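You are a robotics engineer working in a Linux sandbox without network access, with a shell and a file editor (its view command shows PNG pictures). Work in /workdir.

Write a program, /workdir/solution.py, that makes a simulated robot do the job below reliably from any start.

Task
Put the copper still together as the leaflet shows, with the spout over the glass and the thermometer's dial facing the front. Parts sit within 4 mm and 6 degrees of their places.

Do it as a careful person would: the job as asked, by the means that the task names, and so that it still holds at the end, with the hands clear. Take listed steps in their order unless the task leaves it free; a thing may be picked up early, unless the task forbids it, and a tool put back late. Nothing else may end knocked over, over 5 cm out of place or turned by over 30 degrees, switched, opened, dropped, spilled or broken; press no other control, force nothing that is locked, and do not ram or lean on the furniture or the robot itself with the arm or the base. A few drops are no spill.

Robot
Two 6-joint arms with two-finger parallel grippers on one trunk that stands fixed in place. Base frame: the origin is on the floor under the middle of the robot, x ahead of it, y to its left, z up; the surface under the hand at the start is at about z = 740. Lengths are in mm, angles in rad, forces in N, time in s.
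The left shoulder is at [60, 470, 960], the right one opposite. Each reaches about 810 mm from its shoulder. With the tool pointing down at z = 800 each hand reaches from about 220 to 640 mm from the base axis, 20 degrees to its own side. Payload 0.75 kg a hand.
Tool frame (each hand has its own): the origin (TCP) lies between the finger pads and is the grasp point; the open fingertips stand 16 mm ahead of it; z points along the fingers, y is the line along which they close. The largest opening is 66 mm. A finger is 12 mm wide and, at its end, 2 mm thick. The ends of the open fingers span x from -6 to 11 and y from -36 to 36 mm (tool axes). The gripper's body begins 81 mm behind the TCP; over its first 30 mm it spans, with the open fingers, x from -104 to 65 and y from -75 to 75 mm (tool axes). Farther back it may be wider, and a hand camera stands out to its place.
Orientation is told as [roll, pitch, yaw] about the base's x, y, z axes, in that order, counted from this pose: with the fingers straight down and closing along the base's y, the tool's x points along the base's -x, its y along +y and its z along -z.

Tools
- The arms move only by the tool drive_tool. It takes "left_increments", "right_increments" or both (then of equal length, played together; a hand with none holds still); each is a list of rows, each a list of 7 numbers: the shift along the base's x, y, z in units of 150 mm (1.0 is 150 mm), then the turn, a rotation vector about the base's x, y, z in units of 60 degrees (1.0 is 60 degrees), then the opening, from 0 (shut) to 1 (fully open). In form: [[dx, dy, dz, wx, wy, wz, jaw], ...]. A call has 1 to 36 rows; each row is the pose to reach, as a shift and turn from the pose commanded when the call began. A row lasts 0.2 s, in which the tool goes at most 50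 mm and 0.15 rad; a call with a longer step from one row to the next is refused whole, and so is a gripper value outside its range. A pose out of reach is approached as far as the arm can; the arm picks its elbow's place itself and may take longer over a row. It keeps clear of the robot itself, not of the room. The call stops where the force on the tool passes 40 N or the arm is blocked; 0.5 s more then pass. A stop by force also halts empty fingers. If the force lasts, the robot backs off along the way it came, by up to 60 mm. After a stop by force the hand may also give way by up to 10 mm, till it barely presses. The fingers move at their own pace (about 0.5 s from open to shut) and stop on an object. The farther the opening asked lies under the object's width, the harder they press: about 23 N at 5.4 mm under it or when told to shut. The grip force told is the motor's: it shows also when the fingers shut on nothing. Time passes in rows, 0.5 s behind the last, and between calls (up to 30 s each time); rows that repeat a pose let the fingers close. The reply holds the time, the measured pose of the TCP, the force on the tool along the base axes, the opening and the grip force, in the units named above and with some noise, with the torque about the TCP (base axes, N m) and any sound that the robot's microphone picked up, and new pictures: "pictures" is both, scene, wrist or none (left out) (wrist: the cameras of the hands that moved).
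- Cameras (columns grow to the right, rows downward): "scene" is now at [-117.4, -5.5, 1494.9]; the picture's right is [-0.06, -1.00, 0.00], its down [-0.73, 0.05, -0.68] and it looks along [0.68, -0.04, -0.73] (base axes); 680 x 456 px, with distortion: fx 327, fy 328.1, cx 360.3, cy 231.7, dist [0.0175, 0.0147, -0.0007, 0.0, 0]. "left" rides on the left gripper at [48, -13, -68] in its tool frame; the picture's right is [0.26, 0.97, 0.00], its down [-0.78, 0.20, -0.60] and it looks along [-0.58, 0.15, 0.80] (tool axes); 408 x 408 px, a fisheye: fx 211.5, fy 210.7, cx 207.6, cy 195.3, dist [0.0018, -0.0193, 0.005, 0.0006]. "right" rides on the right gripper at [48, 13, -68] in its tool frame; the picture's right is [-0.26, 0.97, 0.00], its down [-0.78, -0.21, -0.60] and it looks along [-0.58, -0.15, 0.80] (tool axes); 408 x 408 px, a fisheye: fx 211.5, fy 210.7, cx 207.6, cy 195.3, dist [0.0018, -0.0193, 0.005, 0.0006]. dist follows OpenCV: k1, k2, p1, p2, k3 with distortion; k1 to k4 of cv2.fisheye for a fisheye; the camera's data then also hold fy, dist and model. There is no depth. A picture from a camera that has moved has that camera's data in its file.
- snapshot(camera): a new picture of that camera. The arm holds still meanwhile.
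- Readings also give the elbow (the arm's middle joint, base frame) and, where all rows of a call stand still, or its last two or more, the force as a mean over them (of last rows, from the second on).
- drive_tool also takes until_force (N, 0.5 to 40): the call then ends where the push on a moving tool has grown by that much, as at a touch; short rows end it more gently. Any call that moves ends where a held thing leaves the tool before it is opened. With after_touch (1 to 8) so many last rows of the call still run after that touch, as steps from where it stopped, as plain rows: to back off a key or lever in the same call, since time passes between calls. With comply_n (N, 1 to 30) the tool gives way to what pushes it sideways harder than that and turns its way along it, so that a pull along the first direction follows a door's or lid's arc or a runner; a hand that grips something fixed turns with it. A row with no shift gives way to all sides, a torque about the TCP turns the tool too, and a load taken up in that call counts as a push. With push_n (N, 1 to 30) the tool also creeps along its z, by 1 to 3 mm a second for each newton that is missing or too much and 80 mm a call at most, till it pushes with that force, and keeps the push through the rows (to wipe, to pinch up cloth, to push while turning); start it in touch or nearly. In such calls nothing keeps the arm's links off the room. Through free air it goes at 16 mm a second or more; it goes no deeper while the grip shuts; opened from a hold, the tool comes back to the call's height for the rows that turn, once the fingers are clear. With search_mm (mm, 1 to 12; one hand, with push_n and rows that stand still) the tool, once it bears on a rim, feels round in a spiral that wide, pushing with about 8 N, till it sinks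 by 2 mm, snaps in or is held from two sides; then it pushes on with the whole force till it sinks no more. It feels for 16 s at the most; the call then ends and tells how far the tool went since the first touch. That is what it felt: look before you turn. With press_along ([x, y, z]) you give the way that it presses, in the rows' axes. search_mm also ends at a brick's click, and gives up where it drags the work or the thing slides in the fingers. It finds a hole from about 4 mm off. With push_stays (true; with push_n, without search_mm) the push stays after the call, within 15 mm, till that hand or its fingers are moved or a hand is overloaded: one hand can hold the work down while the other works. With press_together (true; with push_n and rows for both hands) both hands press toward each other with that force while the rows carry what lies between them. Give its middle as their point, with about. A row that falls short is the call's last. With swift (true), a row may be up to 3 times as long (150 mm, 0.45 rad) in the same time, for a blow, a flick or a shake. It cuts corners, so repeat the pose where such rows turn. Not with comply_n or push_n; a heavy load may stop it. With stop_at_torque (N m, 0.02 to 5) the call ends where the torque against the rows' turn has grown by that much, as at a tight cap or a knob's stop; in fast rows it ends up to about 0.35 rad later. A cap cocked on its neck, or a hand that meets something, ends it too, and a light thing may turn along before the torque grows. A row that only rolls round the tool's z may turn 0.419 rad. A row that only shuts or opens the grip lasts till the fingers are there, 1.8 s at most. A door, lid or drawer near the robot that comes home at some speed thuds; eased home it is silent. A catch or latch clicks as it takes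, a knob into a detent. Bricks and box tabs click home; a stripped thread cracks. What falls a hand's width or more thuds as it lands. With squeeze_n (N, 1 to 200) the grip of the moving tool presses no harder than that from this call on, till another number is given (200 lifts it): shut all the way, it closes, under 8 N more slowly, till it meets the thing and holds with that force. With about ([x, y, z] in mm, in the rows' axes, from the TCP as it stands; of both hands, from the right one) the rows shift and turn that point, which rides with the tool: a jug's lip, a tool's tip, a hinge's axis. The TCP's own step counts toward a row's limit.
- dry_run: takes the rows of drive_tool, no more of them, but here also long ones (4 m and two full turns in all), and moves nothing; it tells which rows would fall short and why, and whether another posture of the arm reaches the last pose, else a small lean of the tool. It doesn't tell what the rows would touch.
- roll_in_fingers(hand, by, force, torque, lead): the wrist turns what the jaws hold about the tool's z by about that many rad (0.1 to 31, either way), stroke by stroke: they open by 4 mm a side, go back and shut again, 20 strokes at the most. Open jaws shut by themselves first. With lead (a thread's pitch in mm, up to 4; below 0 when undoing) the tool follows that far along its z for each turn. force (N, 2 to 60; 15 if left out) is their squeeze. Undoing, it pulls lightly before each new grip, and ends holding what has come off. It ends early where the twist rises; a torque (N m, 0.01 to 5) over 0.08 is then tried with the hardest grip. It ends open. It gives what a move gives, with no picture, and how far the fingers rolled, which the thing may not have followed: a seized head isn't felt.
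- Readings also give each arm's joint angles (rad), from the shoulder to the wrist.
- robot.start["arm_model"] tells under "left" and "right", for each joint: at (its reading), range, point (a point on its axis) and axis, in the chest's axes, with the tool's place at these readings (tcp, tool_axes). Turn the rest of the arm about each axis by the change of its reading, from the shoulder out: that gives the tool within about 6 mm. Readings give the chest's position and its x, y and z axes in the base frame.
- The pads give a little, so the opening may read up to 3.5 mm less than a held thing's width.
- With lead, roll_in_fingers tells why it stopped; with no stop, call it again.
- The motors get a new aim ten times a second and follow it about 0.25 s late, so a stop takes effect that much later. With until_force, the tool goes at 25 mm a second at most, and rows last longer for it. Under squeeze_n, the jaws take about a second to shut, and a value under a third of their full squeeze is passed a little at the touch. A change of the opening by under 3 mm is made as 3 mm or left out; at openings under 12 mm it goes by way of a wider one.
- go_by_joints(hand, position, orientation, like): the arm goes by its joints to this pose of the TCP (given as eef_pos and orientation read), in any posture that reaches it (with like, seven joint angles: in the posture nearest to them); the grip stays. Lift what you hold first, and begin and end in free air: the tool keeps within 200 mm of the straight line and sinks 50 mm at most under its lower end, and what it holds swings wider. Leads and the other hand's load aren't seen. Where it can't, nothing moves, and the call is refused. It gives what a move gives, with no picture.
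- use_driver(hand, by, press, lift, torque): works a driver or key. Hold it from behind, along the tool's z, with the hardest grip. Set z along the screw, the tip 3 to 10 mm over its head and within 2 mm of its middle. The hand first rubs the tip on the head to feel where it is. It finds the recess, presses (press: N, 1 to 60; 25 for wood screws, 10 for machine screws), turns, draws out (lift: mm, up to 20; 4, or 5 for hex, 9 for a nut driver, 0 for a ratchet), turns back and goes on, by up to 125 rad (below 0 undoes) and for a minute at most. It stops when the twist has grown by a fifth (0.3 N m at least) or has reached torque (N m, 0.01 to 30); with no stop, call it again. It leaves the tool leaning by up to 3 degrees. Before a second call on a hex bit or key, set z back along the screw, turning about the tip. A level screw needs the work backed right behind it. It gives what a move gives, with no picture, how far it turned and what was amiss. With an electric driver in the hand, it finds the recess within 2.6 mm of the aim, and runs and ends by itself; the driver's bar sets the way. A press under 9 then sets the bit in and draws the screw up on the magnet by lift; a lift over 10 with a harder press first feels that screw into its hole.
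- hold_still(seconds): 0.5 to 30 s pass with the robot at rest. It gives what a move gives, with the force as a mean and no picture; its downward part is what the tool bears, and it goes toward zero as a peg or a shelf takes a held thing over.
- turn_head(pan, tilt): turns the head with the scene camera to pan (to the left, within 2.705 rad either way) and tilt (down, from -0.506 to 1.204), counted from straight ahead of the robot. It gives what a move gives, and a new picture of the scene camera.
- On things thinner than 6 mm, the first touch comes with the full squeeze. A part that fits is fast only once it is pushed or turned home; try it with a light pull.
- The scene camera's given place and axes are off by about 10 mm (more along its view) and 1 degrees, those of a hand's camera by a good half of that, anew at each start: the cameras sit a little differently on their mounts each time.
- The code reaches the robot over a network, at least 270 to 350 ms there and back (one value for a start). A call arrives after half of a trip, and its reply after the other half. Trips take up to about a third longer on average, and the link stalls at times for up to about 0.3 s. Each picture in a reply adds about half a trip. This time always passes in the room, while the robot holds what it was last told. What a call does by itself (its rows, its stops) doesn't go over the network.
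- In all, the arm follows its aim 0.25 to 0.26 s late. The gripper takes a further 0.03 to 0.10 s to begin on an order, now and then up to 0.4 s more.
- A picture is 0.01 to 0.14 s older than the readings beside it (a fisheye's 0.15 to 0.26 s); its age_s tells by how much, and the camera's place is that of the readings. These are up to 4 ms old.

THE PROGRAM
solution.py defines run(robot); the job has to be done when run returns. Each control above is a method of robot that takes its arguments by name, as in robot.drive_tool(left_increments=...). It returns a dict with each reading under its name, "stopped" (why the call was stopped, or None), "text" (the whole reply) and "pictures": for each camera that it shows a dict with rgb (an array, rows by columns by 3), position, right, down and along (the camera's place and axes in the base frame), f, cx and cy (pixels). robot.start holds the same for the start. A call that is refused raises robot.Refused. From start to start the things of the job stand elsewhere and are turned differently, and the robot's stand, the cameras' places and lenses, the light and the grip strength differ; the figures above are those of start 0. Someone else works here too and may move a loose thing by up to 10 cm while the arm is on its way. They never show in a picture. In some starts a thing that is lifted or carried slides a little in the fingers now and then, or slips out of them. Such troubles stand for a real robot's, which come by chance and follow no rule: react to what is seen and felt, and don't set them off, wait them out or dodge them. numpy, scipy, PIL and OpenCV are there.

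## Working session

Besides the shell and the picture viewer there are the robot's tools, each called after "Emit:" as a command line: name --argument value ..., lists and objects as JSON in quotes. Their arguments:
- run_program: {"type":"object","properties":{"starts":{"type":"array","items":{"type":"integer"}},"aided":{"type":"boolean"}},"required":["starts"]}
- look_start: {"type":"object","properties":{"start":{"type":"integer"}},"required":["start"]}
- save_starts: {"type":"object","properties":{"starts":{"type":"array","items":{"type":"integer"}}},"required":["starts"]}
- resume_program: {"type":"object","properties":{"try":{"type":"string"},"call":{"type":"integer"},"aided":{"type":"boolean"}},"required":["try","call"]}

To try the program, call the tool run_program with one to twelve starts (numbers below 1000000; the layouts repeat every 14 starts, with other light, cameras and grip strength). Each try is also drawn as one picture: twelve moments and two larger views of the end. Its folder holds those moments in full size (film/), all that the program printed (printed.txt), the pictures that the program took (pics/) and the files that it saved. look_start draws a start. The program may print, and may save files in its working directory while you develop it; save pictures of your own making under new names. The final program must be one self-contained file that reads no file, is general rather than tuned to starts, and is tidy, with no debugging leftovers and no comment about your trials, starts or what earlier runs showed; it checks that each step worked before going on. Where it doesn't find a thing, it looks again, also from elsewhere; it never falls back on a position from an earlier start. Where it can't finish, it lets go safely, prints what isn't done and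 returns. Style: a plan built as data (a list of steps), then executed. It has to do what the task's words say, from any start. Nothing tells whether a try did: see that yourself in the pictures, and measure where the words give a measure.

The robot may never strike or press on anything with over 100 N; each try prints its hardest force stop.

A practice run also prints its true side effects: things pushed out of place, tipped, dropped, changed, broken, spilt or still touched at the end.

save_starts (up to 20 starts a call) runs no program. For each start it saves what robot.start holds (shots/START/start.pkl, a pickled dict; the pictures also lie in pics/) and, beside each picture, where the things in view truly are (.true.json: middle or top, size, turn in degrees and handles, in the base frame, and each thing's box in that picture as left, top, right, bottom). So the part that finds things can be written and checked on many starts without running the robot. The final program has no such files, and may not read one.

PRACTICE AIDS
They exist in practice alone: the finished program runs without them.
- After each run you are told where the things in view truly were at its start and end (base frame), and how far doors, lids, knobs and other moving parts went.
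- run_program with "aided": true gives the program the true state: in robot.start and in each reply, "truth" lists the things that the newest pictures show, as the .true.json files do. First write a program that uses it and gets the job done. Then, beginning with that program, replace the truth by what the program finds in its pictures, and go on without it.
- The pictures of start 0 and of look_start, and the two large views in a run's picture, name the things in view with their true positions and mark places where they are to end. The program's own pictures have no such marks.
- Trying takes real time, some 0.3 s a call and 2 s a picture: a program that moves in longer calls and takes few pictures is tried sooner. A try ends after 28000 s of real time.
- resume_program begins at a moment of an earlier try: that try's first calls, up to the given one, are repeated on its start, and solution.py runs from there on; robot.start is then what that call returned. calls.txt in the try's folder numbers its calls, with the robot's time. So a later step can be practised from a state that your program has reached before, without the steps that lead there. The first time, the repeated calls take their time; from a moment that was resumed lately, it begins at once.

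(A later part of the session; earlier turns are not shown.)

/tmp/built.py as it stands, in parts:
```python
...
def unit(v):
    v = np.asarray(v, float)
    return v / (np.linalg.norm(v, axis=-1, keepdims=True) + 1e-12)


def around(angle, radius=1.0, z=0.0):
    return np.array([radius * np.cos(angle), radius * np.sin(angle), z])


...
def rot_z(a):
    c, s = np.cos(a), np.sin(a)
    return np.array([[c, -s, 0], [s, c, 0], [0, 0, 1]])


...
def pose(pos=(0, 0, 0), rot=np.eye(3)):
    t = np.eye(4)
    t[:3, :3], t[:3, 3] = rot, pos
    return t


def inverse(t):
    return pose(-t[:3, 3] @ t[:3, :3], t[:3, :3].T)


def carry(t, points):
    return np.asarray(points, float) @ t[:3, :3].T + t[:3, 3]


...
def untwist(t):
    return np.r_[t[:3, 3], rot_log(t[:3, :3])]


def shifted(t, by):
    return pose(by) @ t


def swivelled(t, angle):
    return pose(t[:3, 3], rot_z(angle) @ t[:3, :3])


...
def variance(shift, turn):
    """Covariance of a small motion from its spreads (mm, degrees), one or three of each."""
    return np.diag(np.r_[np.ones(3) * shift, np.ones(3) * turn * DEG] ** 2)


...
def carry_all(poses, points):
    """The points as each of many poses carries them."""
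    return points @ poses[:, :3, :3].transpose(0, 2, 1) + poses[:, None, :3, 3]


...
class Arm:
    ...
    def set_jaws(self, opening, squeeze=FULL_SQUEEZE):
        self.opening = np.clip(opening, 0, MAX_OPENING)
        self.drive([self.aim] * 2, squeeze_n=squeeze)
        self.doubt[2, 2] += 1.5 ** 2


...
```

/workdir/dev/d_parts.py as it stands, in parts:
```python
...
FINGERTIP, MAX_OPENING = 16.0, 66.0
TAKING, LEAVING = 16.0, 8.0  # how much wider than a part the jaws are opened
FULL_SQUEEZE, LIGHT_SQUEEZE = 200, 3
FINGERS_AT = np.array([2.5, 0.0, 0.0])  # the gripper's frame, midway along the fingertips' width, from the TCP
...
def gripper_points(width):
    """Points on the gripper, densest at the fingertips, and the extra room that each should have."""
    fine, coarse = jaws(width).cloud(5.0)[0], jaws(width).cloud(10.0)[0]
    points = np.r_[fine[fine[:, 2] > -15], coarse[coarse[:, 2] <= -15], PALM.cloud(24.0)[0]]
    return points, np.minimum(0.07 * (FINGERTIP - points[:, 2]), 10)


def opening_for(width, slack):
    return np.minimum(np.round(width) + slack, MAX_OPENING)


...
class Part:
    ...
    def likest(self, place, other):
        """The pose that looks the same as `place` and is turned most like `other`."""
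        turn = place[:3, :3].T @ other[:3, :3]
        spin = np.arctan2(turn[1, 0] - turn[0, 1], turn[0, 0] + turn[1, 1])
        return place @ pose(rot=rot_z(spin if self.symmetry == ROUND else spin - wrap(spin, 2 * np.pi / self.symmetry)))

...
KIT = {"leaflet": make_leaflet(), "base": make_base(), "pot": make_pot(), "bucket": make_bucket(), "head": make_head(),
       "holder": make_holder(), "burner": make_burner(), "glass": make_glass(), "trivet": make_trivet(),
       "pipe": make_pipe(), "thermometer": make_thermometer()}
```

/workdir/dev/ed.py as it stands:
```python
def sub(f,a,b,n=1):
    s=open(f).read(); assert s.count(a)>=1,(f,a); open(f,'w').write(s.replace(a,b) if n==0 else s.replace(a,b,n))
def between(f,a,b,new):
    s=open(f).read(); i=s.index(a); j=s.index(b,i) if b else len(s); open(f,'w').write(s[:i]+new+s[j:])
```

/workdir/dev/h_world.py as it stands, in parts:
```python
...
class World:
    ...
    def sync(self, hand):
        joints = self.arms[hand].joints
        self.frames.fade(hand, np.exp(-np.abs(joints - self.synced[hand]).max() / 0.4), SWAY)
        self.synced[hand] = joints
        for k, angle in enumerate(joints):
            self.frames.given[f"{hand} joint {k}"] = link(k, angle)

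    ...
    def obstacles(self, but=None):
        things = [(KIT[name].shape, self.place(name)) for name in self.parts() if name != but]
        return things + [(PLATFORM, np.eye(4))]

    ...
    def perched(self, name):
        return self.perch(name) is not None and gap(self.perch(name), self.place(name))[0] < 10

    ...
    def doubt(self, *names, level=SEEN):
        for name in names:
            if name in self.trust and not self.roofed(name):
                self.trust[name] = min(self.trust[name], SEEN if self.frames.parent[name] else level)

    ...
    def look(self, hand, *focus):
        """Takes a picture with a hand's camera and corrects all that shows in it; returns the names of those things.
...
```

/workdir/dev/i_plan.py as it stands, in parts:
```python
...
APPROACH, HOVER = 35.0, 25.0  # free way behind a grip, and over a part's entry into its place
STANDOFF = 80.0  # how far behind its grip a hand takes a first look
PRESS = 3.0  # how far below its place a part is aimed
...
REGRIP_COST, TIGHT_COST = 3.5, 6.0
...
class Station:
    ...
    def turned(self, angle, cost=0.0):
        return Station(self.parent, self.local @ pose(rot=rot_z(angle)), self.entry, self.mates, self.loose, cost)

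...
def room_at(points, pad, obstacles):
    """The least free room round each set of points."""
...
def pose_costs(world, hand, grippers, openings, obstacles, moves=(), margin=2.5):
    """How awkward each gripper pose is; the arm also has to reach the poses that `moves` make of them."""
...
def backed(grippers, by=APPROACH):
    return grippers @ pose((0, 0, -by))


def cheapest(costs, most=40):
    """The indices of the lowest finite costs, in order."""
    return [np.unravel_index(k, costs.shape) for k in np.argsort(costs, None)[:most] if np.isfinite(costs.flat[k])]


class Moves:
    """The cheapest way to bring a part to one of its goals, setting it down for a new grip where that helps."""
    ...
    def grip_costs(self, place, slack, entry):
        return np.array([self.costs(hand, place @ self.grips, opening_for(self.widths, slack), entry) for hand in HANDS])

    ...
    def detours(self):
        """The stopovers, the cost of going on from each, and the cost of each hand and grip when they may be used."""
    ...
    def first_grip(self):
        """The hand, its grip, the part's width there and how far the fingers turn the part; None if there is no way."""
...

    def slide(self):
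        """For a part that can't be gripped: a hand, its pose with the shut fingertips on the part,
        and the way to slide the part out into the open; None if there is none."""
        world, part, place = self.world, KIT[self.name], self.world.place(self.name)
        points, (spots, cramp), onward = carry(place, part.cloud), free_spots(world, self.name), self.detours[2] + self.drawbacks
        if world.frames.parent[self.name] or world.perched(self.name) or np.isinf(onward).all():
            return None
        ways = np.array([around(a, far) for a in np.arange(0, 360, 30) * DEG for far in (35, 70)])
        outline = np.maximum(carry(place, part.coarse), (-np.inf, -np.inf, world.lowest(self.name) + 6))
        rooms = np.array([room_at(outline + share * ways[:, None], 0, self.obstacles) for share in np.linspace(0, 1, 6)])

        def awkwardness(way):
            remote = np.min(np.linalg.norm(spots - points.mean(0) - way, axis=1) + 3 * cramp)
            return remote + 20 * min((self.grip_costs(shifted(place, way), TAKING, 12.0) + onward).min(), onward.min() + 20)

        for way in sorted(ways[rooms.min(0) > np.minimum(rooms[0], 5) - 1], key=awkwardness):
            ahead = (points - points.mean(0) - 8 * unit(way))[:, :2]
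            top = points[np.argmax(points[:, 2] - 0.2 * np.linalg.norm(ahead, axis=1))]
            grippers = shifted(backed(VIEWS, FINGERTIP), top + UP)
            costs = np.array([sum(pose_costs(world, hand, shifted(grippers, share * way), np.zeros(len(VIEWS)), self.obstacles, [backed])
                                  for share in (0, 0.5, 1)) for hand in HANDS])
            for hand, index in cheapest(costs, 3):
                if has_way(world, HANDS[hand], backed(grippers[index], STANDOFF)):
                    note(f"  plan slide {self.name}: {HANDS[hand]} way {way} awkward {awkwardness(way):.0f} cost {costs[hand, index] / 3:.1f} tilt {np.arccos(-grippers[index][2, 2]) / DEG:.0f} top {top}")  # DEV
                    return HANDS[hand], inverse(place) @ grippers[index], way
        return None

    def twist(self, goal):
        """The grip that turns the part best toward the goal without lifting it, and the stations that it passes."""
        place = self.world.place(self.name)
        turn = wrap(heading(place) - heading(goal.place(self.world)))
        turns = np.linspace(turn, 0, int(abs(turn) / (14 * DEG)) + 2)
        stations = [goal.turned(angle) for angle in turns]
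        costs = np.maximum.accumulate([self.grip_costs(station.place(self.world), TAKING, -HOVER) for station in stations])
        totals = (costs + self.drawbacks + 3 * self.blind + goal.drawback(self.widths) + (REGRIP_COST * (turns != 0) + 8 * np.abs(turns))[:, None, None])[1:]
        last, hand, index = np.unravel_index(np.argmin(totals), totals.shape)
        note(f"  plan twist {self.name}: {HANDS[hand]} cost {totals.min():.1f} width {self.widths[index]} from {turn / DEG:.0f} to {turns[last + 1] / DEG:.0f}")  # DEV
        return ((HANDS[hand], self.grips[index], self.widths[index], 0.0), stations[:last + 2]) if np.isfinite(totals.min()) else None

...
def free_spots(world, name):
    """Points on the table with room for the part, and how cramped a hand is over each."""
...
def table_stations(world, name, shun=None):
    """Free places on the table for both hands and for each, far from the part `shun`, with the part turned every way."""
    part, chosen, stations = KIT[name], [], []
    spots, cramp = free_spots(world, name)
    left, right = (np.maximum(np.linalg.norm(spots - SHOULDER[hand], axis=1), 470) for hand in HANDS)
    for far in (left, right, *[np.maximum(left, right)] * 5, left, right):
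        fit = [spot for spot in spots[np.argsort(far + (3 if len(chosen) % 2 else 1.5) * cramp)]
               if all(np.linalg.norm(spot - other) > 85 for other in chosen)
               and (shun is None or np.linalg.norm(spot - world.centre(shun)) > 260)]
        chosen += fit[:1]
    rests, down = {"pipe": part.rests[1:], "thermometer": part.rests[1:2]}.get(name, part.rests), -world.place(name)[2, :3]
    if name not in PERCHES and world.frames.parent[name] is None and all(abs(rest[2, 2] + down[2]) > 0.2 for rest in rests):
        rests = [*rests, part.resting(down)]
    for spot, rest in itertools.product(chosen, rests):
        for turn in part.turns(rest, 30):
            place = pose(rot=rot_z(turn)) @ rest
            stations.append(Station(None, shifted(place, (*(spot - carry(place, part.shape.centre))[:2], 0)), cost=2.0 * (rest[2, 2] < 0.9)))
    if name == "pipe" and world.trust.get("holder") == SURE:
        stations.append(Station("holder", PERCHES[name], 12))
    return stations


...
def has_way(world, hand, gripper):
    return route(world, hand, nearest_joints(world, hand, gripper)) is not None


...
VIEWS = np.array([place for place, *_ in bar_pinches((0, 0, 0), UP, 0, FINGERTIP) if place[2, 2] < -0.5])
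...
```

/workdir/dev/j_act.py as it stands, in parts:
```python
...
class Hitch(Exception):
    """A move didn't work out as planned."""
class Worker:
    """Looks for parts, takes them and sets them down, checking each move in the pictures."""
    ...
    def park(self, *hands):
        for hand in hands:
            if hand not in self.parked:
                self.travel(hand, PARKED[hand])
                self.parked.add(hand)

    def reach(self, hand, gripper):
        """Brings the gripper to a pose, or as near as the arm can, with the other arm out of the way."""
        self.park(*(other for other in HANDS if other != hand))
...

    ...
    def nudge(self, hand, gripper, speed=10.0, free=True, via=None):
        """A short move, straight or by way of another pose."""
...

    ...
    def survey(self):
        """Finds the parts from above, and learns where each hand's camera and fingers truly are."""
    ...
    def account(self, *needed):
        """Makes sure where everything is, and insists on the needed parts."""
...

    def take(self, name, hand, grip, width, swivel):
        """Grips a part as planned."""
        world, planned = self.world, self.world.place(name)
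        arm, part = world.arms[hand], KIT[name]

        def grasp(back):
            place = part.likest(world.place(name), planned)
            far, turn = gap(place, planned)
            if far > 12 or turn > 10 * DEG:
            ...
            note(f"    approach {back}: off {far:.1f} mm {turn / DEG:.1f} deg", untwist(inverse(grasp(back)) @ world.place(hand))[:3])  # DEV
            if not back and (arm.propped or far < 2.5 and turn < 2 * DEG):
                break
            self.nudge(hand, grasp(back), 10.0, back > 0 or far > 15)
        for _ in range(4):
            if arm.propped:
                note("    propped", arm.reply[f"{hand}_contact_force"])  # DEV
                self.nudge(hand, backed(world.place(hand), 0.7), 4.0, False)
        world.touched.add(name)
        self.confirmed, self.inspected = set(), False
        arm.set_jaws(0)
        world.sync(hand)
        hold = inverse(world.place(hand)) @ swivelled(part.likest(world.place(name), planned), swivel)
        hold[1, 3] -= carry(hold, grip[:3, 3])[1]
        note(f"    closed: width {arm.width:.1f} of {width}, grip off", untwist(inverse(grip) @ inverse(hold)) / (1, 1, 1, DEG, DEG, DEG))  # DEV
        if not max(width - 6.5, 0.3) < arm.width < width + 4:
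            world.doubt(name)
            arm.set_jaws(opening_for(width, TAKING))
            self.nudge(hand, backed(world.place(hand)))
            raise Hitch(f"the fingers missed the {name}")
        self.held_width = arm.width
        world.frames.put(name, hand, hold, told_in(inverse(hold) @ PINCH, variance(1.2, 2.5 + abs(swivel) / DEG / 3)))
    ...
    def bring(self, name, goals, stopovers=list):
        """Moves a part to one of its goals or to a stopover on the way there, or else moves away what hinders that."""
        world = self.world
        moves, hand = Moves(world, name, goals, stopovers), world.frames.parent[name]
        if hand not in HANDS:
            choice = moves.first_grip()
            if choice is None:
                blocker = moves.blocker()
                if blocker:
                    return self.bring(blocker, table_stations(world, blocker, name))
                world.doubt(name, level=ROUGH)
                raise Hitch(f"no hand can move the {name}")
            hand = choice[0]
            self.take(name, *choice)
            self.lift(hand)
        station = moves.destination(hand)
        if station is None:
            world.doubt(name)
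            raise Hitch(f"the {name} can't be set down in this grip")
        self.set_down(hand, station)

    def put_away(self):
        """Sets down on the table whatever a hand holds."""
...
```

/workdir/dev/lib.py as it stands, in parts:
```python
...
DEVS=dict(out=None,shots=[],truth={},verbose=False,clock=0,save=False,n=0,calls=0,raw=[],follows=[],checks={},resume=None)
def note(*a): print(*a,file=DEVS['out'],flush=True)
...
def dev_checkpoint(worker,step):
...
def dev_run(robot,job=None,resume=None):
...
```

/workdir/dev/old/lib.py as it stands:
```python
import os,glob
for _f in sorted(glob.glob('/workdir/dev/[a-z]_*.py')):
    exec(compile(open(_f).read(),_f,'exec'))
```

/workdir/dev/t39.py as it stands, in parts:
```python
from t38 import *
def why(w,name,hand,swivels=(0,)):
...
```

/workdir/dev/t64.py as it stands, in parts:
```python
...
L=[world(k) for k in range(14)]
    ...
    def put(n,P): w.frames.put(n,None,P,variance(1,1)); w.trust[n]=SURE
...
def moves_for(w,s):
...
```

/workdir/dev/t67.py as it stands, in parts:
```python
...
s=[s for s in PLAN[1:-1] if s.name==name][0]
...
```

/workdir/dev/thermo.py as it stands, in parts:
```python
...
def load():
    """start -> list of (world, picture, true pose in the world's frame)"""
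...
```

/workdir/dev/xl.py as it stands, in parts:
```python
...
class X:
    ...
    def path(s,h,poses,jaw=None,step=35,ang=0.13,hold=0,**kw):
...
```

```bash
cd /workdir/dev; cat > e1.py <<'E'
from ed import *
sub('i_plan.py','"thermometer": part.rests[1:2]}','"thermometer": part.rests[1:3]}')
between('j_act.py','''    def take(self, name, hand, grip, width, swivel):''','''        world.touched.add(name)
''','''    def approach(self, name, hand, grip, opening, swivel=0.0):
        """Brings the fingers to a part by sight; returns the part's pose as they are to have it."""
        world, arm, planned = self.world, self.world.arms[hand], self.world.place(name)

        def target():
            place = KIT[name].likest(world.place(name), planned)
            far, turn = gap(place, planned)
            if far > 12 or turn > 10 * DEG:
                raise Hitch(f"the {name} has moved")
            return swivelled(place, swivel)

        self.reach(hand, backed(target() @ grip, STANDOFF))
        arm.set_jaws(opening)
        for back in (28, 0, 0, 0, 0):
            if name not in world.look(hand, name):
                world.doubt(name)
                self.nudge(hand, backed(world.place(hand), APPROACH - back))
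                raise Hitch(f"the {name} isn't where it was")
            gripper = backed(target() @ grip, back)
            far, turn = gap(world.place(hand), gripper)
            note(f"    approach {back}: off {far:.1f} mm {turn / DEG:.1f} deg", untwist(inverse(gripper) @ world.place(hand))[:3])  # DEV
            if not back and (arm.propped or far < 2.5 and turn < 2 * DEG):
                break
            self.nudge(hand, gripper, 10.0, back > 0 or far > 15)
        for _ in range(4):
            if arm.propped:
                note("    propped", arm.reply[f"{hand}_contact_force"])  # DEV
                self.nudge(hand, backed(world.place(hand), 0.7), 4.0, False)
@@@''')
E
grep -n "def between" -A8 ed.py
```

```text
3:def between(f,a,b,new):
4-    s=open(f).read(); i=s.index(a); j=s.index(b,i) if b else len(s); open(f,'w').write(s[:i]+new+s[j:])
```

```bash
cd /workdir/dev; cat > e1.py <<'E'
from ed import *
sub('i_plan.py','"thermometer": part.rests[1:2]}','"thermometer": part.rests[1:3]}')
between('j_act.py','''    def take(self, name, hand, grip, width, swivel):''','''        hold[1, 3] -= carry(hold''','''    def approach(self, name, hand, grip, opening, swivel=0.0):
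        """Brings the fingers to a part by sight; returns the pose that they are to find it in."""
        world, arm, planned = self.world, self.world.arms[hand], self.world.place(name)

        def target():
            place = KIT[name].likest(world.place(name), planned)
            far, turn = gap(place, planned)
            if far > 12 or turn > 10 * DEG:
                raise Hitch(f"the {name} has moved")
            return swivelled(place, swivel)

        self.reach(hand, backed(target() @ grip, STANDOFF))
        arm.set_jaws(opening)
        for back in (28, 0, 0, 0, 0):
            if name not in world.look(hand, name):
                world.doubt(name)
                self.nudge(hand, backed(world.place(hand), APPROACH - back))
                raise Hitch(f"the {name} isn't where it was")
            gripper = backed(target() @ grip, back)
            far, turn = gap(world.place(hand), gripper)
            note(f"    approach {back}: off {far:.1f} mm {turn / DEG:.1f} deg", untwist(inverse(gripper) @ world.place(hand))[:3])  # DEV
            if not back and (arm.propped or far < 2.5 and turn < 2 * DEG):
                break
            self.nudge(hand, gripper, 10.0, back > 0 or far > 15)
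        for _ in range(4):
            if arm.propped:
                note("    propped", arm.reply[f"{hand}_contact_force"])  # DEV
                self.nudge(hand, backed(world.place(hand), 0.7), 4.0, False)
        world.touched.add(name)
        self.confirmed, self.inspected = set(), False
        return target()

    def slide(self, name, hand, touch, way):
        """Presses the shut fingertips on a part and draws it along the table."""
        world = self.world
        place = self.approach(name, hand, touch, 0.0)
        pressed = shifted(place @ touch, -(1 + PRESS) * UP)
        self.nudge(hand, pressed, 4.0, False)
        note("    pressed", (world.place(hand) - pressed)[:3, 3], world.arms[hand].reply[f"{hand}_contact_force"])  # DEV
        world.frames.put(name, None, shifted(place, way / 2), variance(30, 30))
        world.doubt(name, level=ROUGH)
        self.nudge(hand, shifted(pressed, way), 6.0, False)
        note("    slid", (world.place(hand) - shifted(pressed, way))[:3, 3], world.arms[hand].reply[f"{hand}_contact_force"])  # DEV
        self.nudge(hand, backed(world.place(hand)), 8.0)

    def take(self, name, hand, grip, width, swivel):
        """Grips a part as planned."""
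        world, arm = self.world, self.world.arms[hand]
        place = self.approach(name, hand, grip, opening_for(width, TAKING), swivel)
        arm.set_jaws(0)
        world.sync(hand)
        hold = inverse(world.place(hand)) @ place
''')
sub('j_act.py','''                    return self.bring(blocker, table_stations(world, blocker, name))
''','''                    return self.bring(blocker, table_stations(world, blocker, name))
                slide = moves.slide()
                if slide:
                    return self.slide(name, *slide)
''')
sub('j_act.py','or else moves away what hinders that."""','or else makes room for a grip."""')
E
PYTHONPATH=. python e1.py; cat > job4.py <<'E'
import lib
from lib import *
def slide(wk,name):
    w=wk.world; s=[s for s in PLAN[1:-1] if s.name==name][0]; g=s.goals[0]
    m=Moves(w,s.name,s.goals+[g.turned(a,REGRIP_COST+abs(a)) for a in np.arange(-150,181,30)*DEG if g.loose and a],lambda:table_stations(w,s.name))
    r=m.slide(); a=dict(DEVS['truth'].get(name,{}))
    if not r: note('EXP no slide',name); return
    wk.slide(name,*r); wk.account(name); b=DEVS['truth'][name]
    note('EXP slide',name,'way',r[2],'true move',np.subtract(b['centre'],a['centre']),'tilt',a['tilt'],b['tilt'],'yaw',a['yaw'],b['yaw'])
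def job(robot):
    wk=Worker(robot); w=wk.world; DEVS['worker']=wk; wk.survey()
    for name in ('thermometer','thermometer','pipe','pipe','burner','trivet','head'):
        if time.time()-DEVS['t0']>1500: break
        try:
            wk.put_away(); wk.account(name)
            if name=='pipe' and w.perched(name): wk.bring(name,[s for s in table_stations(w,name) if s.parent is None]); wk.account(name)
            dev_checkpoint(wk,Survey); slide(wk,name)
        except Hitch as h: note('HITCH',h)
    wk.put_away(); wk.park(*HANDS)
E
cat > ../solution.py <<'E'
import sys
sys.path.insert(0,'/workdir/dev')
import lib, job4
def run(robot):
    lib.dev_run(robot,job=job4.job)
E
python -c "import job4"
```

```text
(no output)
```

Emit:
run_program --starts '[126,133,132]' --aided true

```text
start 126: the program ran to its end; ended at 811 s after 241 calls; force stops 0; side effects: none; picture: runs/028_start126/film.png
truly, at the start (base frame, mm): still base middle [359.0, -82.0, 779.0], turned 87.0 degrees; spirit burner middle [326.0, 295.0, 758.0], turned 93.0 degrees; iron trivet middle [711.0, 192.0, 769.0], turned -51.0 degrees; copper pot middle [454.0, 178.0, 784.0], turned 4.0 degrees; onion head middle [617.0, 353.0, 779.0], turned -132.0 degrees; tasting glass middle [383.0, -504.0, 764.0], turned 141.0 degrees; cooling bucket middle [442.0, -356.0, 792.0], turned -63.0 degrees; swan neck pipe middle [643.0, -277.0, 799.0], turned -85.0 degrees; dial thermometer middle [799.0, -394.0, 753.0], turned 160.0 degrees; pipe holder middle [645.0, -305.0, 770.0], turned -85.0 degrees
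truly, at the end (base frame, mm): still base middle [359.0, -82.0, 779.0], turned 87.0 degrees; spirit burner middle [326.0, 292.0, 758.0], turned 93.0 degrees; iron trivet middle [642.0, 232.0, 769.0], turned -53.0 degrees; copper pot middle [454.0, 178.0, 784.0], turned 4.0 degrees; onion head middle [617.0, 353.0, 779.0], turned -132.0 degrees; tasting glass middle [383.0, -504.0, 764.0], turned 141.0 degrees; cooling bucket middle [442.0, -356.0, 792.0], turned -63.0 degrees; swan neck pipe middle [564.0, -19.0, 748.0], turned 149.0 degrees; dial thermometer middle [786.0, -420.0, 746.0], turned 53.0 degrees

start 133: the program ran to its end; ended at 642 s after 202 calls; force stops 0; side effects: none; picture: runs/028_start133/film.png
truly, at the start (base frame, mm): still base middle [423.0, -60.0, 779.0], turned -160.0 degrees; spirit burner middle [532.0, 132.0, 758.0], turned 132.0 degrees; iron trivet middle [651.0, 236.0, 769.0], turned -66.0 degrees; copper pot middle [407.0, 306.0, 784.0], turned 17.0 degrees; onion head middle [737.0, 382.0, 779.0], turned -173.0 degrees; tasting glass middle [471.0, -509.0, 764.0], turned -43.0 degrees; cooling bucket middle [493.0, -321.0, 792.0], turned 8.0 degrees; swan neck pipe middle [670.0, -310.0, 799.0], turned -108.0 degrees; dial thermometer middle [633.0, -477.0, 746.0], turned -32.0 degrees
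truly, at the end (base frame, mm): still base middle [423.0, -60.0, 779.0], turned -160.0 degrees; spirit burner middle [535.0, 132.0, 758.0], turned 132.0 degrees; iron trivet middle [653.0, 236.0, 769.0], turned -66.0 degrees; copper pot middle [407.0, 306.0, 784.0], turned 17.0 degrees; onion head middle [741.0, 382.0, 779.0], turned -173.0 degrees; tasting glass middle [471.0, -509.0, 764.0], turned -43.0 degrees; cooling bucket middle [493.0, -321.0, 792.0], turned 8.0 degrees; swan neck pipe middle [342.0, -436.0, 748.0], turned 0.0 degrees; dial thermometer middle [631.0, -476.0, 746.0], turned -32.0 degrees

start 132: the program ran to its end; ended at 604 s after 179 calls; force stops 0; side effects: none; picture: runs/028_start132/film.png
truly, at the start (base frame, mm): still base middle [436.0, 13.0, 779.0], turned 10.0 degrees; spirit burner middle [558.0, 316.0, 758.0], turned 149.0 degrees; iron trivet middle [679.0, 274.0, 769.0], turned 157.0 degrees; copper pot middle [414.0, 221.0, 784.0], turned 88.0 degrees; onion head middle [626.0, 455.0, 779.0], turned 145.0 degrees; tasting glass middle [416.0, -419.0, 764.0], turned -170.0 degrees; cooling bucket middle [408.0, -232.0, 792.0], turned 101.0 degrees; swan neck pipe middle [622.0, -256.0, 799.0], turned -86.0 degrees; dial thermometer middle [792.0, -389.0, 753.0], turned 178.0 degrees; pipe holder middle [624.0, -283.0, 770.0], turned -86.0 degrees
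truly, at the end (base frame, mm): still base middle [436.0, 13.0, 779.0], turned 10.0 degrees; spirit burner middle [559.0, 313.0, 758.0], turned 149.0 degrees; iron trivet middle [679.0, 274.0, 769.0], turned 157.0 degrees; copper pot middle [414.0, 221.0, 784.0], turned 88.0 degrees; onion head middle [626.0, 455.0, 779.0], turned 146.0 degrees; tasting glass middle [416.0, -419.0, 764.0], turned -170.0 degrees; cooling bucket middle [408.0, -232.0, 792.0], turned 101.0 degrees; swan neck pipe middle [622.0, -256.0, 799.0], turned -86.0 degrees; dial thermometer middle [804.0, -387.0, 755.0], turned 179.0 degrees
```

```bash
cd /workdir/runs; for s in 126 132 133; do echo == $s; grep -E "EXP|HITCH|plan slide|pressed|slid |propped|Error|END" 028_start$s/out.txt | cut -c1-170; done
```

```text
== 126
  plan slide thermometer: right way [-70.   0.   0.] awkward 306 cost 1.5 tilt 40 top [ 787.6 -407.3  774.3]
    pressed [1.8 3.2 6.5] [-0.9, 0.1, 5.4]
    slid [ 0.9  1.4 -3.9] [10.2, 1.2, -4.1]
EXP slide thermometer way [-70.   0.   0.] true move [-5.  2.  6.] tilt 62 101 yaw 160.0 -15.0
  plan slide thermometer: right way [-60.6 -35.    0. ] awkward 649 cost 1.0 tilt 40 top [ 782.1 -406.9  774.2]
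    pressed [ 4.1  1.7 10.8] [-14.5, 0.6, 5.9]
    slid [-0.4 -0.4  1.5] [10.8, -0.9, -5.1]
EXP slide thermometer way [-60.6 -35.    0. ] true move [ -8. -28. -13.] tilt 101 90 yaw -15.0 53.0
  plan slide pipe: right way [ 0. 70.  0.] awkward 441 cost 0.2 tilt 24 top [ 548.4 -110.7  754.6]
    pressed [2.  1.4 4.5] [1.2, -1.4, 7.4]
    slid [ 3.6 -1.1  5.1] [-8.1, -8.5, 4.6]
EXP slide pipe way [ 0. 70.  0.] true move [ 2. 67.  0.] tilt 93 93 yaw 151.0 149.0
  plan slide pipe: right way [ -0. -35.   0.] awkward 442 cost 0.2 tilt 24 top [559.2 -51.1 753.9]
    pressed [1.3 1.5 4.6] [-9.2, -7.5, 6.2]
    slid [-0.6  1.   0.9] [10.4, 6.4, -4.4]
EXP slide pipe way [ -0. -35.   0.] true move [1. 2. 0.] tilt 93 93 yaw 149.0 149.0
  plan slide burner: left way [ 0. 70.  0.] awkward 120 cost 0.0 tilt 0 top [332.6 291.7 774. ]
    pressed [ 1.8 -0.3  0.9] [3.6, 1.5, 8.9]
    slid [ 2.  -0.4  0.2] [5.3, -3.0, -3.6]
EXP slide burner way [ 0. 70.  0.] true move [ 0. -3.  0.] tilt 0 0 yaw 93.0 93.0
  plan slide trivet: left way [-60.6  35.    0. ] awkward 291 cost 0.2 tilt 24 top [675.8 201.3 797.7]
    pressed [ 1.2 -0.7  3.7] [-2.6, 0.7, 4.9]
    slid [ 2.5 -1.2  4.4] [9.5, -4.9, -0.1]
EXP slide trivet way [-60.6  35.    0. ] true move [-69.  40.   0.] tilt 0 0 yaw -51.0 -53.0
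  plan slide head: left way [-60.6  35.    0. ] awkward 60 cost 0.0 tilt 0 top [618.  348.3 817.9]
    pressed [ 0.5 -0.2  4.7] [-7.4, 1.3, 8.2]
    slid [ 0.1 -1.4 -0.7] [8.8, -1.4, -1.6]
EXP slide head way [-60.6  35.    0. ] true move [0. 0. 0.] tilt 0 0 yaw -132.0 -132.0
END clock 810.6 real 754 cpu 254
== 132
  plan slide thermometer: right way [-70.   0.   0.] awkward 255 cost 1.2 tilt 48 top [ 780.8 -389.4  771.3]
    pressed [1.  0.2 4.9] [-13.6, -0.3, 6.0]
    slid [0.3 0.2 0.2] [5.1, 0.4, -4.0]
EXP slide thermometer way [-70.   0.   0.] true move [4. 1. 0.] tilt 62 62 yaw 178.0 179.0
  plan slide thermometer: right way [-70.   0.   0.] awkward 248 cost 1.1 tilt 40 top [ 781.5 -389.   774.1]
HITCH the thermometer has moved
HITCH no hand can move the pipe
HITCH no hand can move the pipe
  plan slide burner: left way [-35.   60.6   0. ] awkward 55 cost 0.0 tilt 0 top [555.7 319.1 774.1]
    pressed [1.7 0.3 1.6] [-7.9, 3.5, 3.6]
    slid [ 0.5 -0.3  2.4] [7.7, -2.3, -2.6]
EXP slide burner way [-35.   60.6   0. ] true move [ 1. -3.  0.] tilt 0 0 yaw 149.0 149.0
  plan slide trivet: left way [-60.6 -35.    0. ] awkward 64 cost 0.1 tilt 8 top [634.8 263.8 797.6]
    pressed [ 3.7 -1.9  5.5] [0.4, 0.8, 5.2]
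    slid [-0.1 -0.4  0.9] [9.8, -4.8, -2.5]
EXP slide trivet way [-60.6 -35.    0. ] true move [0. 0. 0.] tilt 0 0 yaw 157.0 157.0
  plan slide head: left way [-30.3 -17.5   0. ] awkward 60 cost 0.0 tilt 0 top [619.3 452.3 817.8]
    pressed [-0.3  0.5  4.3] [-7.6, 1.0, 6.3]
    slid [ 1.1  0.  -0.5] [10.3, 0.1, -1.5]
EXP slide head way [-30.3 -17.5   0. ] true move [0. 0. 0.] tilt 0 0 yaw 145.0 146.0
END clock 604.0 real 514 cpu 159
== 133
  plan slide thermometer: right way [-70.   0.   0.] awkward 342 cost 0.0 tilt 0 top [ 627.4 -485.5  752.2]
HITCH the thermometer has moved
  plan slide thermometer: right way [-70.   0.   0.] awkward 440 cost 0.0 tilt 0 top [ 645.2 -496.   756.5]
HITCH the thermometer has moved
  plan slide pipe: right way [-17.5  30.3   0. ] awkward 420 cost 0.0 tilt 8 top [ 337.9 -419.2  754.1]
    pressed [2.1 1.  3.9] [-9.8, -0.1, 16.7]
    slid [1.4 0.3 1.3] [4.7, 0.8, -4.5]
EXP slide pipe way [-17.5  30.3   0. ] true move [2. 0. 0.] tilt 93 93 yaw 0.0 0.0
  plan slide pipe: right way [-17.5  30.3   0. ] awkward 458 cost 0.0 tilt 8 top [ 340.2 -418.5  753. ]
    pressed [2.  0.1 4.8] [-9.6, -1.8, 18.3]
    slid [ 1.  -0.8  0.6] [5.5, 0.4, -3.6]
EXP slide pipe way [-17.5  30.3   0. ] true move [1. 1. 0.] tilt 93 93 yaw 0.0 0.0
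  plan slide burner: left way [-17.5  30.3   0. ] awkward 48 cost 0.0 tilt 0 top [536.9 135.1 774.1]
    pressed [ 2.4 -2.7  5.9] [-2.5, 1.5, 8.3]
    slid [ 2.   2.3 -0.6] [8.9, -6.1, -2.6]
EXP slide burner way [-17.5  30.3   0. ] true move [3. 0. 0.] tilt 0 0 yaw 132.0 132.0
  plan slide trivet: left way [-60.6  35.    0. ] awkward 54 cost 0.0 tilt 8 top [617.3 259.7 797.6]
    pressed [ 1.  -0.4  4.9] [2.1, -0.3, 10.0]
    slid [ 0.8  0.  -0.4] [8.2, -3.3, -2.9]
EXP slide trivet way [-60.6  35.    0. ] true move [2. 0. 0.] tilt 0 0 yaw -66.0 -66.0
  plan slide head: left way [-70.   0.   0.] awkward 111 cost 0.4 tilt 32 top [735.9 383.7 817.8]
    pressed [ 2.5 -0.3  6.2] [-5.7, 0.2, 6.6]
    slid [0.8 0.4 0.3] [10.1, -0.6, -2.8]
EXP slide head way [-70.   0.   0.] true move [4. 0. 0.] tilt 0 0 yaw -173.0 -173.0
END clock 641.9 real 591 cpu 199
```

```bash
cd /workdir/runs; awk '/^STEP/{n++} n<3' 028_start133/out.txt | tail -42 | cut -c1-200
```

```text
    confirm thermometer: seen True moved 0.1 0.4 settled True [ 5.8 -2.3  0.1] yaw 0.3 tilt 90.0/90
STEP c78 t219 find the base and the parts unsure: []
  plan slide thermometer: right way [-70.   0.   0.] awkward 342 cost 0.0 tilt 0 top [ 627.4 -485.5  752.2]
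      dial marks 0.008 size 0.78 side 1.0 odds 6.0 true: back
   #33 c82 r righ 0.84/1.7 hold 0.65/1.5 pipe 0.95/0.6v32 ther 0.76/0.4v11 thermometer [ 5.7 -2.3  0. ] yaw 0.3 tilt 90.0/90
    approach 28: off 47.3 mm 0.8 deg [ -0.1  -0.4 -47.3]
   #34 c84 r righ 0.87/1.5 hold 0.70/0.2 ther 0.63/0.4v12 pipe 0.97/0.1v27 thermometer [ 5.7 -2.3  0. ] yaw 0.2 tilt 90.0/90
    approach 0: off 27.1 mm 0.4 deg [  0.3  -0.7 -27.1]
   #35 c86 r righ 0.71/1.3 hold 0.74/1.5 ther 0.56/1.0v10 thermometer [ 5.6 -2.4  0. ] yaw 0.0 tilt 90.0/90
    approach 0: off 4.6 mm 1.0 deg [-3.8 -0.2 -2.6]
      jump thermometer 0.40 1.3 -> 0.65 [ 2.4  3.4  0.  -4.9 -1.5  1.7]
   #36 c88 r righ 0.64/1.1 hold 0.86/0.5 ther 0.65/1.4v4 thermometer [ 9.8 -4.8  2.6] yaw -1.4 tilt 85.2/90
    approach 0: off 5.4 mm 5.3 deg [ 3.9 -1.5  3.4]
      jump thermometer 0.42 0.8 -> 0.64 [-2.  -2.6  0.   3.8  4.8 12.4]
   #37 c90 r righ 0.75/1.1 hold 0.76/0.5 ther 0.64/2.3v12 thermometer [ 7.5 -3.5  0.5] yaw 4.1 tilt 88.3/90
HITCH the thermometer has moved
STEP c90 t260 find the base and the parts unsure: []
  plan slide thermometer: right way [-70.   0.   0.] awkward 440 cost 0.0 tilt 0 top [ 645.2 -496.   756.5]
      jump thermometer 0.51 1.9 -> 0.70 [ -4.7  -2.4   0.8  -2.3  -3.5 -13.4]
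      dial marks 0.009 size 0.67 side 1.0 odds 7.5 true: back
   #38 c93 r righ 0.87/1.3 hold 0.41/0.2 buck 0.61/0.8v11 pipe 0.87/0.7v28 ther 0.70/2.5v10 thermometer [ 3.9 -2.7 -3.3] yaw 0.0 tilt 86.4/90
HITCH the thermometer has moved
  plan pipe: right cost 5.5 of 5.5 (direct 5.5) width 13.3 swivel 0 tilt 56
   #39 c96 r righ 0.90/0.7 hold 0.88/0.6 pipe 0.88/1.0v18 pipe [ 5.7 -2.2  0.7] yaw -0.1 tilt 0.1/0
    approach 28: off 53.7 mm 0.4 deg [ -1.4   0.9 -53.7]
   #40 c98 r righ 0.89/0.7 pipe 0.90/1.0v25 hold 0.88/0.6 pipe [ 5.7 -2.2  0.7] yaw -0.2 tilt 0.1/0
    approach 0: off 28.6 mm 0.7 deg [ -0.    1.2 -28.5]
   #41 c100 r righ 0.92/0.6 pipe 0.87/1.0v25 hold 0.88/0.8 pipe [ 5.7 -2.1  0.7] yaw -0.2 tilt 0.2/0
    approach 0: off 1.7 mm 0.4 deg [ 0.2  1.6 -0.2]
    closed: width 13.0 of 13.3, grip off [-0.1  0.   0.4 -0.   0.1 -0. ]
   #42 c103 r pipe 0.87/0.2v33 hold 0.66/0.4 pipe [ 4.4 -1.8  0.2] yaw -0.7 tilt 0.2/0
  to None [ 340.  -487.3  748.9] 0
   #43 c107 r pipe 0.81/0.3v33 buck 0.82/0.7~v0 pipe [ 3.9 -2.  -0.4] yaw 0.1 tilt 90.6/91
   #44 c109 r pipe 0.82/0.2v32 buck 0.69/0.6~v0 pipe [ 3.7 -1.4 -0.4] yaw -0.8 tilt 89.8/90
    to 6.0 [0. 0. 0.] off [1.9 2.4 5.5] [-2.1, -1.6, 2.3] true [208.5 324.3 -32. ] yaw 161 tilt 90
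   #45 c111 r pipe 0.81/0.2v33 buck 0.68/0.2~v0 pipe [ 3.2 -1.3 -0.5] yaw -0.0 tilt 89.8/90
    to 6.0 [0. 0. 0.] off [0.1 0.5 4.5] [0.9, 1.3, -0.3] true [210.1 325.8 -33. ] yaw 160 tilt 90
   #46 c113 r pipe 0.79/1.2v32 pipe [ 3.6 -1.7 -1.1] yaw 0.2 tilt 90.7/92
    to -3.0 [0. 0. 0.] off [ 2.7  1.1 -0.4] [-3.6, -1.4, 7.8] true [207.9 325.5 -38. ] yaw 160 tilt 92
    opened true [207.9 325.5 -39. ] yaw 160 tilt 93
   #47 c116 r righ 0.92/0.9 pipe 0.83/0.9v25 buck 0.96/0.5~v0 pipe [ 3.5 -1.7  0.4] yaw 0.2 tilt 90.6/93
    released true [207.9 325.5 -39. ] yaw 160 tilt 93
```

```bash
cd /workdir/dev; cat > e1.py <<'E'
from ed import *
between('i_plan.py','''    def slide(self):''','''    def twist(self, goal):''','''    def push(self):
        """For a part that can't be gripped: a hand, its pose with the fingertips behind the part,
        and the way to push the part out into the open; None if there is none."""
        world, part, place = self.world, KIT[self.name], self.world.place(self.name)
        points, (spots, cramp), onward = carry(place, part.cloud), free_spots(world, self.name), self.detours[2] + self.drawbacks
        if world.frames.parent[self.name] or world.perched(self.name) or np.isinf(onward).all():
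            return None
        middle, bottom = points.mean(0) * (1, 1, 0), points[:, 2].min() + 5.5
        ways = np.array([around(a, far) for a in np.arange(0, 360, 20) * DEG for far in (35, 70)])
        outline = np.maximum(carry(place, part.coarse), (-np.inf, -np.inf, bottom))
        rooms = np.array([room_at(outline + share * ways[:, None], 0, self.obstacles) for share in np.linspace(0, 1, 6)])

        def awkwardness(way):
            remote = np.min(np.linalg.norm((spots - middle - way)[:, :2], axis=1) + 3 * cramp)
            return remote + 20 * min((self.grip_costs(shifted(place, way), TAKING, 12.0) + onward).min(), onward.min() + 20)

        def costs(hand, grippers, obstacles):
            return pose_costs(world, hand, grippers, np.full(len(grippers), PUSHING), obstacles, [backed], 4)

        for way in sorted(ways[rooms.min(0) > np.minimum(rooms[0], 5) - 1], key=awkwardness):
            ahead = unit(way)
            lane = points[(np.abs((points - middle) @ np.cross(UP, ahead)) < PUSHING / 2) & (points[:, 2] > bottom)]
            for height, behind in itertools.product((bottom, max(lane[:, 2].max() - 7, bottom)) if len(lane) else (), (14, 24)):
                rear = np.min((lane[lane[:, 2] >= height] - middle) @ ahead)
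                grippers = shifted(backed(VIEWS, FINGERTIP), middle + (rear - behind) * ahead + height * UP)
                stroke = way + (behind - 7) * ahead
                totals = np.array([costs(hand, grippers, world.obstacles()) + costs(hand, shifted(grippers, stroke / 2), self.obstacles)
                                   + costs(hand, shifted(grippers, stroke), self.obstacles) for hand in HANDS])
                for hand, index in cheapest(totals + 2 * np.abs(grippers[:, :3, 1] @ ahead), 3):
                    if has_way(world, HANDS[hand], backed(grippers[index], STANDOFF)):
                        note(f"  plan push {self.name}: {HANDS[hand]} way {way} awkward {awkwardness(way):.0f} cost {totals[hand, index] / 3:.1f} tilt {np.arccos(-grippers[index][2, 2]) / DEG:.0f} height {height - TABLE_Z:.0f} behind {behind}")  # DEV
                        return HANDS[hand], inverse(place) @ grippers[index], stroke
        return None

''')
sub('d_parts.py','''FULL_SQUEEZE, LIGHT''','''PUSHING = 12.0  # the opening with which the fingers push a part
FULL_SQUEEZE, LIGHT''')
between('j_act.py','''    def slide(self, name, hand, touch, way):''','''    def take(self''','''    def push(self, name, hand, start, stroke):
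        """Puts the fingertips behind a part and pushes it along the table."""
        world = self.world
        place = self.approach(name, hand, start, PUSHING, 0.0, 1)
        world.frames.put(name, None, shifted(place, 0.7 * stroke), variance(30, 30))
        world.doubt(name, level=ROUGH)
        note("    behind", (world.place(hand) - place @ start)[:3, 3], world.arms[hand].reply[f"{hand}_contact_force"])  # DEV
        self.nudge(hand, shifted(place @ start, stroke), 6.0, False)
        note("    pushed", (world.place(hand) - shifted(place @ start, stroke))[:3, 3], world.arms[hand].reply[f"{hand}_contact_force"])  # DEV
        self.nudge(hand, backed(shifted(world.place(hand), -8 * unit(stroke))), 8.0)

''')
sub('j_act.py','def approach(self, name, hand, grip, opening, swivel=0.0):','def approach(self, name, hand, grip, opening, swivel, tries):')
sub('j_act.py','for back in (28, 0, 0, 0, 0):','for back in (28, *[0] * tries):')
sub('j_act.py','opening_for(width, TAKING), swivel)','opening_for(width, TAKING), swivel, 4)')
sub('j_act.py','''                slide = moves.slide()
                if slide:
                    return self.slide(name, *slide)
''','''                push = moves.push()
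                if push:
                    return self.push(name, *push)
''')
sub('t67.py','m.slide()','m.push()')
sub('job4.py','m.slide()','m.push()'); sub('job4.py','wk.slide(','wk.push(')
sub('job4.py',"if s.parent is None]); wk.account(name)","if s.parent is None],lambda:table_stations(w,name)); wk.account(name)")
E
PYTHONPATH=. python e1.py; (timeout 500 python t67.py 027_116 thermometer & timeout 500 python t67.py 027_125 pipe > /tmp/o2; wait; cat /tmp/o2) | grep -v runs/; cat > t68.py <<'E'
from t64 import *
w=L[0]; name='thermometer'; s=PLAN[-2]; DEVS['out']=sys.stdout
for t in PLAN[1:-2]: w.frames.put(t.name,'base',t.goals[0].local,variance(1,1))
for k,x,a in [(3,800,60),(3,800,105),(3,800,255),(3,812,90),(3,812,0),(1,790,0),(1,800,90),(0,818,90)][int(sys.argv[1])::2]:
    P=pose(rot=rot_z(a*DEG))@KIT[name].rests[k]; P=shifted(P,(x-P[0,3],-394-P[1,3],0)); w.frames.put(name,None,P,variance(1,1))
    t=time.time(); m=moves_for(w,s); r=m.first_grip() or m.push(); print(k,x,a,bool(r),round(time.time()-t),flush=True)
E
(timeout 400 python t68.py 0 & timeout 400 python t68.py 1 > /tmp/o2; wait; cat /tmp/o2)
```

```text
took 28
  plan push pipe: right way [-65.8 -23.9   0. ] awkward 367 cost 3.7 tilt 32 height 5 behind 24
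took 15
  plan pipe: right cost 14.9 of 14.9 (direct inf) width 13.3 swivel 0 tilt 6
3 800 60 False 22
3 800 255 False 20
3 812 0 False 20
1 800 90 False 20
3 800 105 False 22
3 812 90 False 20
1 790 0 False 20
0 818 90 False 19
```

```bash
cd /workdir/dev; cat > e1.py <<'E'
from ed import *
sub('i_plan.py','''        middle, bottom = points.mean(0) * (1, 1, 0), points[:, 2].min() + 5.5
''','''        middle, bottom = points.mean(0) * (1, 1, 0), points[:, 2].min() + 3.5
        pushers = backed(VIEWS, FINGERTIP)
        pushers[:, 2, 3] -= carry_all(pushers, gripper_points(PUSHING)[0])[..., 2].min(1)
''')
sub('i_plan.py','grippers = shifted(backed(VIEWS, FINGERTIP), middle','grippers = shifted(pushers, middle')
sub('i_plan.py','max(lane[:, 2].max() - 7, bottom)','max(lane[:, 2].max() - 9, bottom)')
sub('i_plan.py','(-np.inf, -np.inf, bottom))','(-np.inf, -np.inf, bottom + 2))')
sub('i_plan.py','obstacles, [backed], 4)','obstacles, [backed])')
sub('i_plan.py','else (), (14, 24))','else (), (15, 24))')
E
PYTHONPATH=. python e1.py; (timeout 500 python t67.py 027_116 thermometer & timeout 500 python t67.py 027_125 pipe > /tmp/o2; wait; cat /tmp/o2) | grep -v runs/
```

```text
took 28
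  plan push pipe: right way [-70.   0.   0.] awkward 364 cost 3.5 tilt 32 height 3 behind 15
took 15
  plan pipe: right cost 15.8 of 15.8 (direct inf) width 13.3 swivel 0 tilt 14
```

```bash
cd /workdir/dev; sed -n 1,59p e_arm.py; cat > t69.py <<'E'
from t64 import *
from t39 import why
worker=pickle.load(open('../runs/027_start116/c489.pkl','rb'))[0]; w=worker.world; w.shunned={h:[] for h in HANDS}; name='thermometer'
why(w,name,'right')
m=moves_for(w,PLAN[-2]); print('onward',np.isfinite(m.detours[2]).mean())
points=carry(w.place(name),KIT[name].cloud); middle=points.mean(0)*(1,1,0); pushers=backed(VIEWS,FINGERTIP); pushers[:,2,3]-=carry_all(pushers,gripper_points(PUSHING)[0])[...,2].min(1)
for a in range(0,360,20):
    u=around(a*DEG); g=shifted(pushers,middle-32*u+(points[:,2].min()+3.5)*UP); f=lambda g,o:pose_costs(w,'right',g,np.full(len(g),PUSHING),o,[backed])
    c=[f(g,w.obstacles()),f(shifted(g,20*u),m.obstacles),f(shifted(g,43*u),m.obstacles)]
    print(a,[int(np.isfinite(x).sum()) for x in c],int(np.isfinite(sum(c)).sum()))
print(points[:,2].min())
E
timeout 300 python t69.py
```

```text
# ---------------------------------------------------------------- arms

SHOULDER = {"left": np.array([60.0, 470.0, 960.0]), "right": np.array([60.0, -470.0, 960.0])}
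JOINTS = (((0, 0, 0), 2), ((0, 0, 0), 1), ((60, 0, 300), 1), ((0, 0, 300), 2), ((0, 0, 0), 1), ((0, 0, 0), 2))
UPPER_ARM, CRANK, FOREARM, WRIST_TO_TCP = np.hypot(60, 300), np.arctan2(60, 300), 300.0, 199.7
LIMB_RADIUS = 48.0
JOINT_LOW = np.array([-2.2, -0.9, 0.42, -1.95, 0.19, -3.0])
JOINT_HIGH = np.array([2.2, 1.215, 2.7, 1.95, 2.15, 3.0])
JOINT_PLAY = np.array([3.1, 21.4, 8.3, 3.2, 5.6, 3.5]) * 1e-3  # how far friction keeps a joint behind its aim
JOINT_SAG = np.array([0, 16, 17, 35, 21, 0]) * 1e-6  # how far weight bends it for each mm of the hand's lever
JOINT_NOISE = np.array([1.0, 2.2, 3.5, 1.8, 2.5, 2.0]) * 1e-3  # scatter of where it comes to rest
JOINT_STEP = np.array([0.6, 2, 1, 1, 1, 1]) * 1e-3  # smaller moves don't count as a change of direction
TOUCH = 9.0  # an upward force that friction alone doesn't give
FINGERS_DOWN = np.diag([-1.0, 1.0, -1.0])


def link(k, angles):
    offset, axis = JOINTS[k]
    t, (a, b) = np.zeros((*np.shape(angles), 4, 4)) + pose(offset), (2, 0) if axis == 1 else (0, 1)
    t[..., a, a] = t[..., b, b] = np.cos(angles)
    t[..., b, a], t[..., a, b] = np.sin(angles), -np.sin(angles)
    return t


def tool_at(hand, joints):
    t = pose(SHOULDER[hand])
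    for k in range(6):
        t = t @ link(k, joints[..., k])
    return t @ pose((0, 0, WRIST_TO_TCP))


def limbs_at(hand, joints):
    """Points along the middle of the arm, from halfway up to the elbow out to the wrist."""
    upper = pose(SHOULDER[hand]) @ link(0, joints[:, 0]) @ link(1, joints[:, 1])
    return np.concatenate([carry_all(upper, np.linspace((30, 0, 150), JOINTS[2][0], 4)),
                           carry_all(upper @ link(2, joints[:, 2]), np.linspace((0, 0, 40), JOINTS[3][0], 7))], 1)


def joints_for(hand, tools):
    """Joint angles for one or many tool poses; the elbow is straight where a pose is out of reach."""
    x, y, z = np.moveaxis(tools[..., :3, 3] - WRIST_TO_TCP * tools[..., :3, 2] - SHOULDER[hand], -1, 0)
    cos = np.clip((x * x + y * y + z * z - UPPER_ARM ** 2 - FOREARM ** 2) / (2 * UPPER_ARM * FOREARM), -1, 1)
    bend, waist = np.arccos(cos), np.arctan2(y, x)
    lean = np.arctan2(np.hypot(x, y), z) - np.arctan2(FOREARM * np.sin(bend), UPPER_ARM + FOREARM * cos)
    c, s, cp, sp = np.cos(waist), np.sin(waist), np.cos(lean + bend), np.sin(lean + bend)
    forearm = np.stack([c * cp, s * cp, -sp, -s, c, 0 * c, c * sp, s * sp, cp], -1).reshape(*c.shape, 3, 3)
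    m = forearm @ tools[..., :3, :3]
    return np.stack([waist, lean - CRANK, bend + CRANK, np.arctan2(m[..., 1, 2], m[..., 0, 2]),
                     np.arccos(np.clip(m[..., 2, 2], -1, 1)), np.arctan2(m[..., 2, 1], -m[..., 2, 0])], -1)


def strain(joints, margin=0.0):
    """Grows as joints come near their ends, and is infinite within the margin of them."""
    room = np.minimum(joints - JOINT_LOW, JOINT_HIGH - joints)
    cost = np.sum(np.maximum(1 - room / (0.3, 0.12, 0.4, 0.6, 0.35, 0.3), 0) ** 2, -1)
    return np.where(room.min(-1) > margin, cost, np.inf)

  -6.7 sw 0 w33 tilt 40 joint 1 0.05 holder -4.2 at [-6.1 25.  16. ] q [ 0.5  1.2  0.8 -0.3  0.5 -2.7]
  -6.7 sw 0 w33 tilt 40 joint 1 0.04 holder -4.2 at [  5.3 -24.5  16. ] q [ 0.5  1.2  0.8 -0.3  0.5  0.5]
  -6.7 sw 0 w33 tilt 40 joint 1 0.04 holder -4.2 at [-6.1 25.  16. ] q [ 0.5  1.2  0.8 -0.3  0.5 -2.7]
  -6.9 sw 0 w33 tilt 40 joint 1 0.03 holder -4.4 at [  5.3 -24.5  16. ] q [ 0.5  1.2  0.7 -0.3  0.5  0.5]
  -7.1 sw 0 w33 tilt 40 joint 1 0.01 holder -4.6 at [  5.3 -24.5  16. ] q [ 0.4  1.2  0.7  0.5  0.6 -0.7]
  -7.1 sw 0 w33 tilt 48 joint 1 0.08 holder -4.6 at [  5.3 -24.5  16. ] q [ 0.5  1.1  0.9 -0.7  0.3  0.9]
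  -7.2 sw 0 w33 tilt 40 joint 1 0.06 holder -4.7 at [  5.3 -24.5  16. ] q [ 0.5  1.2  0.8  0.1  0.5 -0.1]
onward 0.6888424821002387
0 [6, 3, 0] 0
20 [4, 3, 0] 0
40 [5, 1, 0] 0
60 [0, 2, 0] 0
80 [0, 2, 1] 0
100 [0, 2, 2] 0
120 [0, 1, 4] 0
140 [0, 1, 4] 0
160 [0, 1, 2] 0
180 [0, 1, 2] 0
200 [0, 0, 3] 0
220 [0, 0, 1] 0
240 [0, 0, 2] 0
260 [0, 1, 2] 0
280 [0, 2, 2] 0
300 [1, 3, 1] 0
320 [2, 4, 1] 0
340 [5, 3, 1] 0
739.4230425281759
```

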